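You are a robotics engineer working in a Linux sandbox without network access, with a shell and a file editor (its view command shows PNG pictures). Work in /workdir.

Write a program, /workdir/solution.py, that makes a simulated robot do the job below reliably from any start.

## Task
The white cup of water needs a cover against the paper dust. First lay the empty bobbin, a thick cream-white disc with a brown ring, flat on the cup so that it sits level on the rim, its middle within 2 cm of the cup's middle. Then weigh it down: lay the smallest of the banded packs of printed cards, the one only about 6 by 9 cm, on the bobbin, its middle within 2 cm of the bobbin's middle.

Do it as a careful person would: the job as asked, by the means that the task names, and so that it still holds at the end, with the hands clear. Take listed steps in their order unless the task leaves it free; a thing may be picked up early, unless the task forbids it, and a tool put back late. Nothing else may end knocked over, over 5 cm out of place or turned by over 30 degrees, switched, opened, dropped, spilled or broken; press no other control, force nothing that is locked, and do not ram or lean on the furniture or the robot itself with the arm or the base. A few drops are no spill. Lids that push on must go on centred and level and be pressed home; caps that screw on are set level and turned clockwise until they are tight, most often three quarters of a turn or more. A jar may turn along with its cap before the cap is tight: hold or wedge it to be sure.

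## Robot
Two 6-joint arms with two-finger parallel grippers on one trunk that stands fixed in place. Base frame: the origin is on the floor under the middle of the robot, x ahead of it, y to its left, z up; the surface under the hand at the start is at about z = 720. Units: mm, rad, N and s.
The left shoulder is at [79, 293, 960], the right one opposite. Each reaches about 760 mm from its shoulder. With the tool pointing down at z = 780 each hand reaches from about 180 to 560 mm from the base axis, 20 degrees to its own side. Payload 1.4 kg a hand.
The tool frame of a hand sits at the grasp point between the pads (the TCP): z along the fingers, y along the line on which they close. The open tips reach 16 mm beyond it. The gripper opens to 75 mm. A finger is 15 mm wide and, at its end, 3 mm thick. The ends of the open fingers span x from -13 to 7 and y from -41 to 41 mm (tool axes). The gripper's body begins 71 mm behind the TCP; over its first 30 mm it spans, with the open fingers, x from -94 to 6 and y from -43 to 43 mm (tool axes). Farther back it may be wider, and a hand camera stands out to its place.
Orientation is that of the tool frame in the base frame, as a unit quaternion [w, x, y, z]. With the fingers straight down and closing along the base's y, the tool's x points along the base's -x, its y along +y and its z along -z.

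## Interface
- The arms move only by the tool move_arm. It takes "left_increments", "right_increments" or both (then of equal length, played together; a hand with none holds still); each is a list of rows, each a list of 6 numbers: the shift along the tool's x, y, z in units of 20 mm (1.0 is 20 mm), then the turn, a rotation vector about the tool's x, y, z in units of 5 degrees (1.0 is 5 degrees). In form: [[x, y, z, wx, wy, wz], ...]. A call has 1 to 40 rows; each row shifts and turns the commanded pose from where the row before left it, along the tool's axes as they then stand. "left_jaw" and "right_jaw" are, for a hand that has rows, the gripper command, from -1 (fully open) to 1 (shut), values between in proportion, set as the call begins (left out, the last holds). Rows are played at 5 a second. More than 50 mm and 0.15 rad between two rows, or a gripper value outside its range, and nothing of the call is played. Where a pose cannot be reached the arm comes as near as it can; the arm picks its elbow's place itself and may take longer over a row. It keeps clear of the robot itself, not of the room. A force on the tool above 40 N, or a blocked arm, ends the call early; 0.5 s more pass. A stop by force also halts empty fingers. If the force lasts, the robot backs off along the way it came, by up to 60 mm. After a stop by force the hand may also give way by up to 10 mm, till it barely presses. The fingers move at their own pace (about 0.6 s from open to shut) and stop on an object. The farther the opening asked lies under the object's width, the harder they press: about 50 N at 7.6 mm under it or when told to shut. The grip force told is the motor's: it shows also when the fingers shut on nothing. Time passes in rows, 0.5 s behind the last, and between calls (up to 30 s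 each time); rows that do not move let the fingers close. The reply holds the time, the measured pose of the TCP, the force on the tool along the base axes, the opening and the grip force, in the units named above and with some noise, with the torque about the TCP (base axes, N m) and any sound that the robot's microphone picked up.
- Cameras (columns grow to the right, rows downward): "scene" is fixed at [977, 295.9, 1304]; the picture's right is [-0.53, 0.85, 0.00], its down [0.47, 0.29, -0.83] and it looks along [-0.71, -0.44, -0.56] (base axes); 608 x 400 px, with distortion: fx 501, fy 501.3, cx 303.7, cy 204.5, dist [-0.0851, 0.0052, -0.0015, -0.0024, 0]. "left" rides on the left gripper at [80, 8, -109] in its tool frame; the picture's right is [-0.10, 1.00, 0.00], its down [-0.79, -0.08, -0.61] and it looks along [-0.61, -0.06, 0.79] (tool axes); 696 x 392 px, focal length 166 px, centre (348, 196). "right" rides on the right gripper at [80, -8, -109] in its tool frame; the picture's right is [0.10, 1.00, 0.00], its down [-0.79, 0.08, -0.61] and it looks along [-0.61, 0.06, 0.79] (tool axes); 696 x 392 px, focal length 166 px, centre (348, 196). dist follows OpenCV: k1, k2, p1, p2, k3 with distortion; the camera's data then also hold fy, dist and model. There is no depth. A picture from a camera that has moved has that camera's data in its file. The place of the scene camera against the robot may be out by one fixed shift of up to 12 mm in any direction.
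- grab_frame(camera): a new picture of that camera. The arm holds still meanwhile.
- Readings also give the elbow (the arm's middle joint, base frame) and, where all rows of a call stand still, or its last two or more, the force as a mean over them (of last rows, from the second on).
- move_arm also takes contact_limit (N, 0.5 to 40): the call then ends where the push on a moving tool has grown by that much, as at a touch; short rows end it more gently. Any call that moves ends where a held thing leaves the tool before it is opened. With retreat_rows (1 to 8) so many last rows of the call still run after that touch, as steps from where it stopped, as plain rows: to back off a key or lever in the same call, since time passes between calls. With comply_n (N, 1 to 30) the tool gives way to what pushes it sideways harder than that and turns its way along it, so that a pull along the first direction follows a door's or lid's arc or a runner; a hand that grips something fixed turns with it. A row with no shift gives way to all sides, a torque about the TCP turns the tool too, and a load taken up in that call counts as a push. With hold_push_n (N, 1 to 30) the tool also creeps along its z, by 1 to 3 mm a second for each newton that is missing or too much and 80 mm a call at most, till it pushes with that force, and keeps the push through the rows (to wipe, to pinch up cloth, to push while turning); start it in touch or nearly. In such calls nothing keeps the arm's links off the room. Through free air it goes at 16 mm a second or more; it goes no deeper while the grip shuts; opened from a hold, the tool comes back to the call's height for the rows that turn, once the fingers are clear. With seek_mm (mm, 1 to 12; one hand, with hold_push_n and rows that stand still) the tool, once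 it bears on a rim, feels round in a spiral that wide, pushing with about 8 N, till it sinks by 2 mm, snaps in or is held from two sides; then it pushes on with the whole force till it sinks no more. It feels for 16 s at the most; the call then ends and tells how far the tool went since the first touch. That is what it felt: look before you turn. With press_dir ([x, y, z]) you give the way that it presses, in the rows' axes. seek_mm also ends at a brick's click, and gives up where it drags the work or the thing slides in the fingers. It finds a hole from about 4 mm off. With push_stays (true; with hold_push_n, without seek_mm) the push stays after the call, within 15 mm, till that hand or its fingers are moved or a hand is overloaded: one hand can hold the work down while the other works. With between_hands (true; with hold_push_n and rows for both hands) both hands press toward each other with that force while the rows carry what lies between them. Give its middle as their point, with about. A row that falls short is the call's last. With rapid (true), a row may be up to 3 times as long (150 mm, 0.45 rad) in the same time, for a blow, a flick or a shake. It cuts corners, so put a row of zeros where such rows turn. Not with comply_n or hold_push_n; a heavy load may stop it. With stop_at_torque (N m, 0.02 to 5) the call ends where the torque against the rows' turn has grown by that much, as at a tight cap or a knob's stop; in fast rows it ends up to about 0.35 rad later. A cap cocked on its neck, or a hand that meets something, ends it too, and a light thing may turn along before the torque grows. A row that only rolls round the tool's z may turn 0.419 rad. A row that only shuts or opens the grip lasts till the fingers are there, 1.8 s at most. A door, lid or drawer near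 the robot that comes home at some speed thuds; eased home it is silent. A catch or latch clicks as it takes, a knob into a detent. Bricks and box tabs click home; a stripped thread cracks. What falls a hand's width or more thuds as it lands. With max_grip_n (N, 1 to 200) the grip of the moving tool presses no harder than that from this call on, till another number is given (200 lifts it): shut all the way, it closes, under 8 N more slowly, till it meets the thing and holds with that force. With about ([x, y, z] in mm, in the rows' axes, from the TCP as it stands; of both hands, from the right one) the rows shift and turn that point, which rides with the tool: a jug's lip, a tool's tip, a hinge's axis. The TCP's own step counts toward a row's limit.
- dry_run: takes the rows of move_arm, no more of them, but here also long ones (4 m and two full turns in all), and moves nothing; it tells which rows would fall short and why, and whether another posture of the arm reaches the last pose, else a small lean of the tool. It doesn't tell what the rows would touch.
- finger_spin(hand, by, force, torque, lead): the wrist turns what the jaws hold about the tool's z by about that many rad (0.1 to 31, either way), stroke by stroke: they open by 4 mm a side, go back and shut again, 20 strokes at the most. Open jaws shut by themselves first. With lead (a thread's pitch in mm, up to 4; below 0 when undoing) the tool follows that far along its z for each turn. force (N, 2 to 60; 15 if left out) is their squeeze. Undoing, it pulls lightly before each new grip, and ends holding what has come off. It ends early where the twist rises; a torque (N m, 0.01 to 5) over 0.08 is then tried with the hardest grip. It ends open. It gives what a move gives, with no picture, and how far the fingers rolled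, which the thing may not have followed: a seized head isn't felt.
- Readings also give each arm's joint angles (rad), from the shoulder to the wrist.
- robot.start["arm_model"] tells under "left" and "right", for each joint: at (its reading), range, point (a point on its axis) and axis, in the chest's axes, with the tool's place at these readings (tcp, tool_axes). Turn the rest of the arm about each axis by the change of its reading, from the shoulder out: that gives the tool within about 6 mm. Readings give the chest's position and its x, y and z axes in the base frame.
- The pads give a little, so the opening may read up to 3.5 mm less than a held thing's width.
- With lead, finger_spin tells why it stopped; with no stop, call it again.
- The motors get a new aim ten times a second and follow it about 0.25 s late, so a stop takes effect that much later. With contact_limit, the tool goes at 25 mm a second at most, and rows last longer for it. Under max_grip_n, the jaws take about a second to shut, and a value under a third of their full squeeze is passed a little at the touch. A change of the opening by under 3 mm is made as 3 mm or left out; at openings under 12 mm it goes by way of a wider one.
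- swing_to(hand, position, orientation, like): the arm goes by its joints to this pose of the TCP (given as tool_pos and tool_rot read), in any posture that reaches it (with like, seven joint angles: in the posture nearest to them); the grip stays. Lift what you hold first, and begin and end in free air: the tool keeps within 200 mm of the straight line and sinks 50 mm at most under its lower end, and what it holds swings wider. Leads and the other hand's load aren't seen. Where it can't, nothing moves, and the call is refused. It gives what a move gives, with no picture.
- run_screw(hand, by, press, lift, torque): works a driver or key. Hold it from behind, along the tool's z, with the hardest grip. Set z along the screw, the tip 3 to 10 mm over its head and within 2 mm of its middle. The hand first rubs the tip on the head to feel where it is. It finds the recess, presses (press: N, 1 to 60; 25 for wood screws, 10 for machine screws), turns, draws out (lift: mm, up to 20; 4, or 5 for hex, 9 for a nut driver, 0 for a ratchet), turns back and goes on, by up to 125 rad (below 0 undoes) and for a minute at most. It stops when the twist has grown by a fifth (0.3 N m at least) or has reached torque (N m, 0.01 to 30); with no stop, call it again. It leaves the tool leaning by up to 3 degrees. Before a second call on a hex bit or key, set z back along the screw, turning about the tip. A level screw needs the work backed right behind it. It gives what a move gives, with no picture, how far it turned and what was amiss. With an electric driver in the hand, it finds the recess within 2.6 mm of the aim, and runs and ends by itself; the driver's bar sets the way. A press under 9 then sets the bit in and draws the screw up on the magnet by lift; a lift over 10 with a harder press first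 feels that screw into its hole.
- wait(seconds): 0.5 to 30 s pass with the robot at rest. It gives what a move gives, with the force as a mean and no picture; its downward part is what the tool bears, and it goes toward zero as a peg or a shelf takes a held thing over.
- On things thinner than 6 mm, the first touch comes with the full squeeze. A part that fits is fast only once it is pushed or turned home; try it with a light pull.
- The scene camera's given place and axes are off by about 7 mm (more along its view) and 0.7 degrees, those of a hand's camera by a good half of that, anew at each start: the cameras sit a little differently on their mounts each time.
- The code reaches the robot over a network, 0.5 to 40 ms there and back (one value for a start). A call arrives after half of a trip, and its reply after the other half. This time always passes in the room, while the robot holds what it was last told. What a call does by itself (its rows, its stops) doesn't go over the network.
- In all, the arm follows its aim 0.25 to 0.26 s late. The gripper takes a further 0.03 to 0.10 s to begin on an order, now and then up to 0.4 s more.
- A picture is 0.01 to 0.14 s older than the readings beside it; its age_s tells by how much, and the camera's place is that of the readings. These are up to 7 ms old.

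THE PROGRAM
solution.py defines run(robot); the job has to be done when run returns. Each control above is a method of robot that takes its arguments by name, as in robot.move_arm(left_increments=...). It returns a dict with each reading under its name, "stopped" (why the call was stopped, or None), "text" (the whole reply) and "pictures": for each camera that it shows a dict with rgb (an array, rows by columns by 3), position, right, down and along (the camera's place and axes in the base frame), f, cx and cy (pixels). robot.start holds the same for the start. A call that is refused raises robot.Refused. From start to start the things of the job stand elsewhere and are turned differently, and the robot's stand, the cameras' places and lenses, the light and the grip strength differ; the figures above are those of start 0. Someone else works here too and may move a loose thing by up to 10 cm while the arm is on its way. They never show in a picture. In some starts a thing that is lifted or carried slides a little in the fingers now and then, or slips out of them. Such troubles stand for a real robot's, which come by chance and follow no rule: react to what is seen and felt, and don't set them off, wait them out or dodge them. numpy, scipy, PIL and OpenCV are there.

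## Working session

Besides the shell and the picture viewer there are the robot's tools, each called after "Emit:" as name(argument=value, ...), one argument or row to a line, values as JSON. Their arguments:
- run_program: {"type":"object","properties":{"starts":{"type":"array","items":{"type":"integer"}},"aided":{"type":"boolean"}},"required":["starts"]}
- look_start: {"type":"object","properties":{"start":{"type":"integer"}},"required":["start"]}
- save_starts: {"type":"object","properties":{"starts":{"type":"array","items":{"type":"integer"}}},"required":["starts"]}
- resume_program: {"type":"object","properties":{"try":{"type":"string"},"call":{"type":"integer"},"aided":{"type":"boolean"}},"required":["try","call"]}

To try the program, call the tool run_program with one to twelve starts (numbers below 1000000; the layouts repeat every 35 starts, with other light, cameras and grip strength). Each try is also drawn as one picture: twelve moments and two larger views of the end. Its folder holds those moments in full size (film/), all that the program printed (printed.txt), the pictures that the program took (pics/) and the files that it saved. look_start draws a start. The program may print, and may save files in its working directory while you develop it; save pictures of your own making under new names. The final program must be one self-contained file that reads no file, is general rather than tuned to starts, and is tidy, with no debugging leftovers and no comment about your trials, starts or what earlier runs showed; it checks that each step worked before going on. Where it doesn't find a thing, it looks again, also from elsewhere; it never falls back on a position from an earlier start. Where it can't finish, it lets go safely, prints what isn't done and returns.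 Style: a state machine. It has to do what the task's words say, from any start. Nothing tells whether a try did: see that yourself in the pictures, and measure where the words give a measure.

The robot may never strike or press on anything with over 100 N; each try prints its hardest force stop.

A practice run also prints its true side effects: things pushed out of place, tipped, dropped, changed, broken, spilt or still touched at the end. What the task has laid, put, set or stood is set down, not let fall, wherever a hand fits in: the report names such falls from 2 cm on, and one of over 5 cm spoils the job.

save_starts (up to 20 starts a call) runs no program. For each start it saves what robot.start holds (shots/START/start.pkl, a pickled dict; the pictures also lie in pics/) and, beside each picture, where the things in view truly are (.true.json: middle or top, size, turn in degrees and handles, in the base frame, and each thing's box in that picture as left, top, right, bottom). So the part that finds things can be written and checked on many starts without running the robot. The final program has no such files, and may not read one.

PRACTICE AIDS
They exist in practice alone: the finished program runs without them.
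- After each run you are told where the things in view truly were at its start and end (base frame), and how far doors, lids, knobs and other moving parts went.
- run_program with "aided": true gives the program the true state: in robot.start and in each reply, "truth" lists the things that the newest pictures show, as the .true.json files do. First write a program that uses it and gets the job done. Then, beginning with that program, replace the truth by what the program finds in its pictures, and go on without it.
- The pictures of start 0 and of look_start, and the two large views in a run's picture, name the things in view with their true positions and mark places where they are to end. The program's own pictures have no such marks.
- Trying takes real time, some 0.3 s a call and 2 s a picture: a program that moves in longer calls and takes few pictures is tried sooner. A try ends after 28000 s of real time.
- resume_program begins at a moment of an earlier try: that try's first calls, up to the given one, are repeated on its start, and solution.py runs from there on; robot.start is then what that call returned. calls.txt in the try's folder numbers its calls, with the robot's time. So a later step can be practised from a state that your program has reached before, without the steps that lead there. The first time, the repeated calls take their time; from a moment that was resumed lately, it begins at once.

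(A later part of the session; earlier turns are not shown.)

View /workdir/runs/032_start245/film.png

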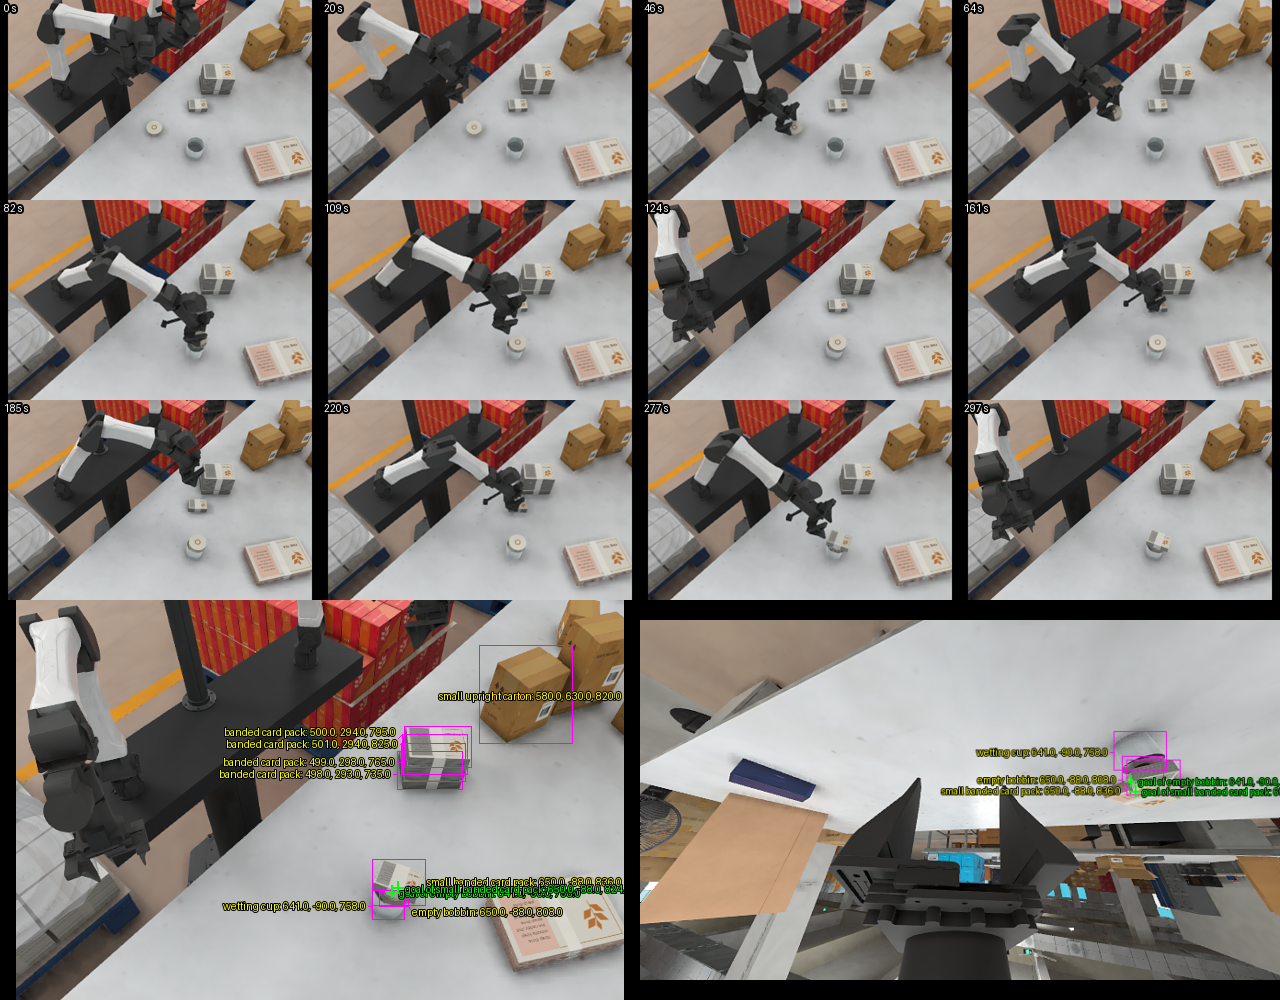

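Emit:
run_program(
  starts=[247,248,249,250,251,252,253,255,256,257,258],
)

```text
start 247: the program ran to its end; ended at 237 s after 100 calls; force stops 0; side effects: none; picture: runs/033_start247/film.png
truly, at the start (base frame, mm): empty bobbin middle [415.0, -43.0, 733.0], turned 105.0 degrees; wetting cup middle [621.0, -57.0, 758.0], turned -17.0 degrees; small banded card pack middle [511.0, 194.0, 735.0], turned -138.0 degrees; banded card pack middle [451.0, 351.0, 825.0], turned -142.0 degrees; banded card pack middle [450.0, 351.0, 795.0], turned -141.0 degrees; banded card pack middle [449.0, 355.0, 765.0], turned -140.0 degrees; banded card pack middle [448.0, 350.0, 735.0], turned -139.0 degrees
truly, at the end (base frame, mm): empty bobbin middle [619.0, -59.0, 808.0], turned 93.0 degrees; wetting cup middle [621.0, -57.0, 758.0], turned -16.0 degrees; small banded card pack middle [620.0, -60.0, 836.0], turned -156.0 degrees; banded card pack middle [451.0, 351.0, 825.0], turned -142.0 degrees; banded card pack middle [450.0, 351.0, 795.0], turned -141.0 degrees; banded card pack middle [449.0, 355.0, 765.0], turned -140.0 degrees; banded card pack middle [448.0, 350.0, 735.0], turned -139.0 degrees; small upright carton middle [530.0, 680.0, 820.0], turned -110.0 degrees; low sample box middle [420.0, 800.0, 740.0], turned -63.0 degrees
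Done.

start 248: the program ran to its end; ended at 240 s after 109 calls; force stops 0; side effects: none; picture: runs/033_start248/film.png
truly, at the start (base frame, mm): empty bobbin middle [294.0, -184.0, 733.0], turned 179.0 degrees; wetting cup middle [666.0, -229.0, 758.0], turned -40.0 degrees; small banded card pack middle [488.0, -39.0, 735.0], turned -138.0 degrees; banded card pack middle [451.0, 119.0, 825.0], turned -142.0 degrees; banded card pack middle [450.0, 119.0, 795.0], turned -141.0 degrees; banded card pack middle [449.0, 123.0, 765.0], turned -140.0 degrees; banded card pack middle [448.0, 118.0, 735.0], turned -139.0 degrees
truly, at the end (base frame, mm): empty bobbin middle [669.0, -229.0, 808.0], turned 113.0 degrees; wetting cup middle [666.0, -229.0, 758.0], turned -40.0 degrees; small banded card pack middle [671.0, -229.0, 836.0], turned -175.0 degrees; small upright carton middle [530.0, 680.0, 820.0], turned -110.0 degrees; banded card pack middle [451.0, 119.0, 825.0], turned -142.0 degrees; banded card pack middle [450.0, 119.0, 795.0], turned -141.0 degrees; banded card pack middle [449.0, 123.0, 765.0], turned -140.0 degrees; banded card pack middle [448.0, 118.0, 735.0], turned -139.0 degrees
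Done.

start 249: the program ran to its end; ended at 368 s after 147 calls; force stops 0; side effects: none; picture: runs/033_start249/film.png
truly, at the start (base frame, mm): empty bobbin middle [409.0, -101.0, 733.0], turned 96.0 degrees; wetting cup middle [589.0, -206.0, 758.0], turned -130.0 degrees; small banded card pack middle [441.0, 13.0, 735.0], turned -138.0 degrees; banded card pack middle [501.0, 169.0, 825.0], turned -142.0 degrees; banded card pack middle [500.0, 169.0, 795.0], turned -141.0 degrees; banded card pack middle [499.0, 173.0, 765.0], turned -140.0 degrees; banded card pack middle [498.0, 168.0, 735.0], turned -139.0 degrees
truly, at the end (base frame, mm): empty bobbin middle [601.0, -201.0, 808.0], turned 82.0 degrees; wetting cup middle [589.0, -206.0, 758.0], turned -131.0 degrees; small banded card pack middle [602.0, -201.0, 836.0], turned -172.0 degrees; banded card pack middle [501.0, 169.0, 825.0], turned -142.0 degrees; small upright carton middle [580.0, 680.0, 820.0], turned -110.0 degrees; banded card pack middle [500.0, 169.0, 795.0], turned -141.0 degrees; banded card pack middle [499.0, 173.0, 765.0], turned -140.0 degrees; banded card pack middle [498.0, 168.0, 735.0], turned -139.0 degrees
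Setback: the bobbin is no longer where it was.
Setback: stopped in row 11 (right hand): the held thing left the tool; the commanded pose is now the measured one.
Done.

start 250: the program ran to its end; ended at 232 s after 103 calls; force stops 0; side effects: none; picture: runs/033_start250/film.png
truly, at the start (base frame, mm): empty bobbin middle [471.0, -72.0, 733.0], turned 99.0 degrees; wetting cup middle [715.0, -75.0, 758.0], turned -172.0 degrees; small banded card pack middle [589.0, 108.0, 735.0], turned -138.0 degrees; banded card pack middle [501.0, 280.0, 825.0], turned -142.0 degrees; banded card pack middle [500.0, 280.0, 795.0], turned -141.0 degrees; banded card pack middle [499.0, 284.0, 765.0], turned -140.0 degrees; banded card pack middle [498.0, 279.0, 735.0], turned -139.0 degrees
truly, at the end (base frame, mm): empty bobbin middle [719.0, -73.0, 808.0], turned 94.0 degrees; wetting cup middle [715.0, -75.0, 758.0], turned -172.0 degrees; small banded card pack middle [720.0, -73.0, 836.0], turned -161.0 degrees; banded card pack middle [501.0, 280.0, 825.0], turned -142.0 degrees; banded card pack middle [500.0, 280.0, 795.0], turned -141.0 degrees; banded card pack middle [499.0, 284.0, 765.0], turned -140.0 degrees; banded card pack middle [498.0, 279.0, 735.0], turned -139.0 degrees; small upright carton middle [580.0, 680.0, 820.0], turned -110.0 degrees
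Done.

start 251: the program ran to its end; ended at 278 s after 115 calls; force stops 0; side effects: none; picture: runs/033_start251/film.png
truly, at the start (base frame, mm): empty bobbin middle [392.0, -147.0, 733.0], turned 43.0 degrees; wetting cup middle [572.0, -185.0, 758.0], turned -41.0 degrees; small banded card pack middle [530.0, 55.0, 735.0], turned -138.0 degrees; banded card pack middle [416.0, 218.0, 825.0], turned -142.0 degrees; banded card pack middle [415.0, 218.0, 795.0], turned -141.0 degrees; banded card pack middle [414.0, 222.0, 765.0], turned -140.0 degrees; banded card pack middle [413.0, 217.0, 735.0], turned -139.0 degrees
truly, at the end (base frame, mm): empty bobbin middle [575.0, -184.0, 808.0], turned 27.0 degrees; wetting cup middle [572.0, -185.0, 758.0], turned -41.0 degrees; small banded card pack middle [575.0, -185.0, 836.0], turned -166.0 degrees; banded card pack middle [416.0, 218.0, 825.0], turned -142.0 degrees; banded card pack middle [415.0, 218.0, 795.0], turned -141.0 degrees; banded card pack middle [414.0, 222.0, 765.0], turned -140.0 degrees; banded card pack middle [413.0, 217.0, 735.0], turned -139.0 degrees; small upright carton middle [630.0, 680.0, 820.0], turned -110.0 degrees
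Setback: the bobbin is no longer where it was.
Done.

start 252: the program ran to its end; ended at 244 s after 111 calls; force stops 0; side effects: none; picture: runs/033_start252/film.png
truly, at the start (base frame, mm): empty bobbin middle [390.0, 24.0, 733.0], turned -90.0 degrees; wetting cup middle [560.0, 54.0, 758.0], turned -90.0 degrees; small banded card pack middle [481.0, 184.0, 735.0], turned -138.0 degrees; banded card pack middle [451.0, 352.0, 825.0], turned -142.0 degrees; banded card pack middle [450.0, 352.0, 795.0], turned -141.0 degrees; banded card pack middle [449.0, 356.0, 765.0], turned -140.0 degrees; banded card pack middle [448.0, 351.0, 735.0], turned -139.0 degrees; small upright carton middle [530.0, 630.0, 820.0], turned -110.0 degrees
truly, at the end (base frame, mm): empty bobbin middle [563.0, 55.0, 808.0], turned -75.0 degrees; wetting cup middle [560.0, 54.0, 758.0], turned -90.0 degrees; small banded card pack middle [562.0, 53.0, 836.0], turned -146.0 degrees; banded card pack middle [451.0, 352.0, 825.0], turned -142.0 degrees; banded card pack middle [450.0, 352.0, 795.0], turned -141.0 degrees; banded card pack middle [449.0, 356.0, 765.0], turned -140.0 degrees; banded card pack middle [448.0, 351.0, 735.0], turned -139.0 degrees; small upright carton middle [530.0, 630.0, 820.0], turned -110.0 degrees
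Done.

start 253: the program ran to its end; ended at 229 s after 105 calls; force stops 0; side effects: none; picture: runs/033_start253/film.png
truly, at the start (base frame, mm): empty bobbin middle [436.0, -76.0, 733.0], turned -37.0 degrees; wetting cup middle [652.0, -215.0, 758.0], turned -132.0 degrees; small banded card pack middle [586.0, 59.0, 735.0], turned -138.0 degrees; banded card pack middle [546.0, 218.0, 825.0], turned -142.0 degrees; banded card pack middle [545.0, 218.0, 795.0], turned -141.0 degrees; banded card pack middle [544.0, 222.0, 765.0], turned -140.0 degrees; banded card pack middle [543.0, 217.0, 735.0], turned -139.0 degrees
truly, at the end (base frame, mm): empty bobbin middle [653.0, -215.0, 808.0], turned -60.0 degrees; wetting cup middle [652.0, -215.0, 758.0], turned -131.0 degrees; small banded card pack middle [654.0, -217.0, 836.0], turned -174.0 degrees; banded card pack middle [546.0, 218.0, 825.0], turned -142.0 degrees; banded card pack middle [545.0, 218.0, 795.0], turned -141.0 degrees; small upright carton middle [580.0, 680.0, 820.0], turned -110.0 degrees; banded card pack middle [544.0, 222.0, 765.0], turned -140.0 degrees; banded card pack middle [543.0, 217.0, 735.0], turned -139.0 degrees
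Done.

start 255: the program ran to its end; ended at 226 s after 104 calls; force stops 0; side effects: none; picture: runs/033_start255/film.png
truly, at the start (base frame, mm): empty bobbin middle [306.0, -110.0, 733.0], turned -90.0 degrees; wetting cup middle [419.0, -80.0, 758.0], turned 14.0 degrees; small banded card pack middle [367.0, 54.0, 735.0], turned -138.0 degrees; banded card pack middle [367.0, 218.0, 825.0], turned -142.0 degrees; banded card pack middle [366.0, 218.0, 795.0], turned -141.0 degrees; banded card pack middle [365.0, 222.0, 765.0], turned -140.0 degrees; banded card pack middle [364.0, 217.0, 735.0], turned -139.0 degrees
truly, at the end (base frame, mm): empty bobbin middle [424.0, -82.0, 808.0], turned -79.0 degrees; wetting cup middle [419.0, -80.0, 758.0], turned 13.0 degrees; small banded card pack middle [425.0, -80.0, 836.0], turned -150.0 degrees; banded card pack middle [367.0, 218.0, 825.0], turned -142.0 degrees; banded card pack middle [366.0, 218.0, 795.0], turned -141.0 degrees; banded card pack middle [365.0, 222.0, 765.0], turned -140.0 degrees; banded card pack middle [364.0, 217.0, 735.0], turned -139.0 degrees
Done.

start 256: the program ran to its end; ended at 214 s after 99 calls; force stops 0; side effects: none; picture: runs/033_start256/film.png
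truly, at the start (base frame, mm): empty bobbin middle [391.0, -207.0, 733.0], turned 37.0 degrees; wetting cup middle [513.0, -199.0, 758.0], turned -103.0 degrees; small banded card pack middle [505.0, -63.0, 735.0], turned -138.0 degrees; banded card pack middle [451.0, 105.0, 825.0], turned -142.0 degrees; banded card pack middle [450.0, 105.0, 795.0], turned -141.0 degrees; banded card pack middle [449.0, 109.0, 765.0], turned -140.0 degrees; banded card pack middle [448.0, 104.0, 735.0], turned -139.0 degrees
truly, at the end (base frame, mm): empty bobbin middle [518.0, -200.0, 808.0], turned 31.0 degrees; wetting cup middle [513.0, -200.0, 758.0], turned -102.0 degrees; small banded card pack middle [518.0, -199.0, 836.0], turned -170.0 degrees; small upright carton middle [530.0, 680.0, 820.0], turned -110.0 degrees; banded card pack middle [451.0, 105.0, 825.0], turned -142.0 degrees; banded card pack middle [450.0, 105.0, 795.0], turned -141.0 degrees; banded card pack middle [449.0, 109.0, 765.0], turned -140.0 degrees
Done.

start 257: the program ran to its end; ended at 227 s after 102 calls; force stops 0; side effects: none; picture: runs/033_start257/film.png
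truly, at the start (base frame, mm): empty bobbin middle [357.0, -261.0, 733.0], turned 50.0 degrees; wetting cup middle [633.0, -274.0, 758.0], turned 78.0 degrees; small banded card pack middle [501.0, -22.0, 735.0], turned -138.0 degrees; banded card pack middle [501.0, 142.0, 825.0], turned -142.0 degrees; banded card pack middle [500.0, 142.0, 795.0], turned -141.0 degrees; banded card pack middle [499.0, 146.0, 765.0], turned -140.0 degrees; banded card pack middle [498.0, 141.0, 735.0], turned -139.0 degrees
truly, at the end (base frame, mm): empty bobbin middle [633.0, -275.0, 808.0], turned 16.0 degrees; wetting cup middle [632.0, -274.0, 758.0], turned 80.0 degrees; small banded card pack middle [637.0, -274.0, 836.0], turned -177.0 degrees; banded card pack middle [501.0, 142.0, 825.0], turned -142.0 degrees; small upright carton middle [580.0, 680.0, 820.0], turned -110.0 degrees; banded card pack middle [500.0, 142.0, 795.0], turned -141.0 degrees; banded card pack middle [499.0, 146.0, 765.0], turned -140.0 degrees; banded card pack middle [498.0, 141.0, 735.0], turned -139.0 degrees
Done.

start 258: the program ran to its end; ended at 223 s after 103 calls; force stops 0; side effects: none; picture: runs/033_start258/film.png
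truly, at the start (base frame, mm): empty bobbin middle [448.0, -85.0, 733.0], turned 48.0 degrees; wetting cup middle [695.0, -79.0, 758.0], turned -101.0 degrees; small banded card pack middle [541.0, 161.0, 735.0], turned -138.0 degrees; banded card pack middle [551.0, 321.0, 825.0], turned -142.0 degrees; banded card pack middle [550.0, 321.0, 795.0], turned -141.0 degrees; banded card pack middle [549.0, 325.0, 765.0], turned -140.0 degrees; banded card pack middle [548.0, 320.0, 735.0], turned -139.0 degrees
truly, at the end (base frame, mm): empty bobbin middle [699.0, -79.0, 808.0], turned 38.0 degrees; wetting cup middle [695.0, -79.0, 758.0], turned -101.0 degrees; small banded card pack middle [702.0, -77.0, 836.0], turned -164.0 degrees; banded card pack middle [551.0, 321.0, 825.0], turned -142.0 degrees; banded card pack middle [550.0, 321.0, 795.0], turned -141.0 degrees; banded card pack middle [549.0, 325.0, 765.0], turned -140.0 degrees; banded card pack middle [548.0, 320.0, 735.0], turned -139.0 degrees; small upright carton middle [630.0, 680.0, 820.0], turned -110.0 degrees
Done.
```

View /workdir/runs/033_start249/film.png

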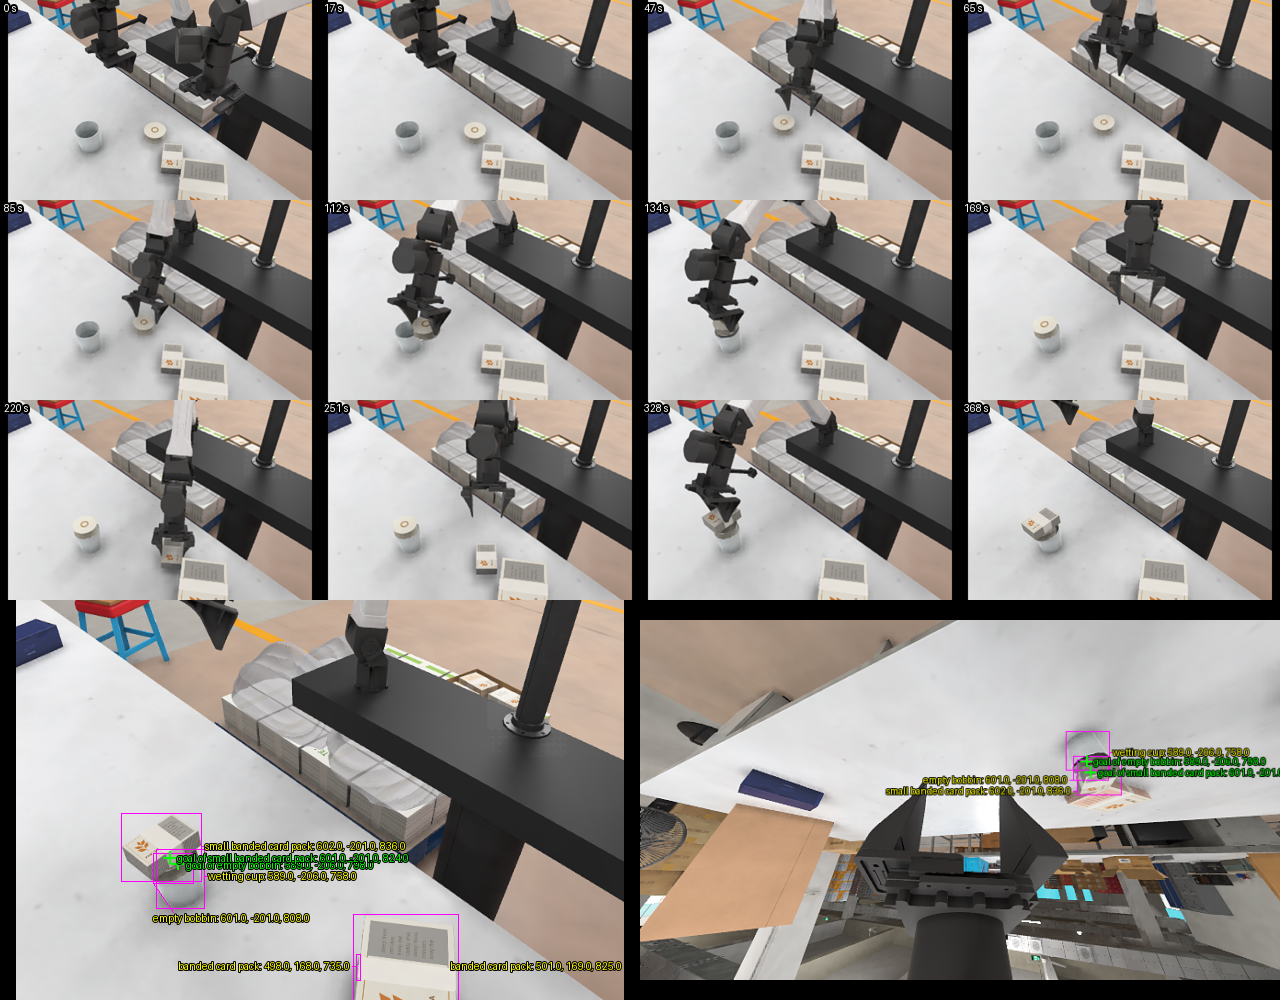

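```bash
cd /workdir && cmp solution.py runs/033_start258/solution.py && echo "same as tested"; grep -nE "truth|open\(|pickle|imread|imwrite|\.json" solution.py; grep -n "print(" solution.py; cat runs/03[123]_*/printed.txt | grep -v '^$' | sort | uniq -c
```

```text
same as tested
887:        print("Not done: " + " and ".join(missing) if missing else "Done.")
890:        print(f"Setback: {trouble}.")
     35 Done.
      1 Setback: stopped in row 11 (right hand): the held thing left the tool; the commanded pose is now the measured one.
      1 Setback: stopped in row 13 (right hand): the held thing left the tool; the commanded pose is now the measured one.
     10 Setback: the bobbin is no longer where it was.
```

```bash
cd /workdir && cmp solution.py solution_v21.py && echo "identical to tested build" && python3 -m py_compile solution.py && echo compiles && wc -l solution.py && (grep -nE "truth|open\(|pickle|imwrite|np\.load|np\.save" solution.py || echo "no truth or file access")
```

```text
identical to tested build
compiles
1286 solution.py
no truth or file access
```

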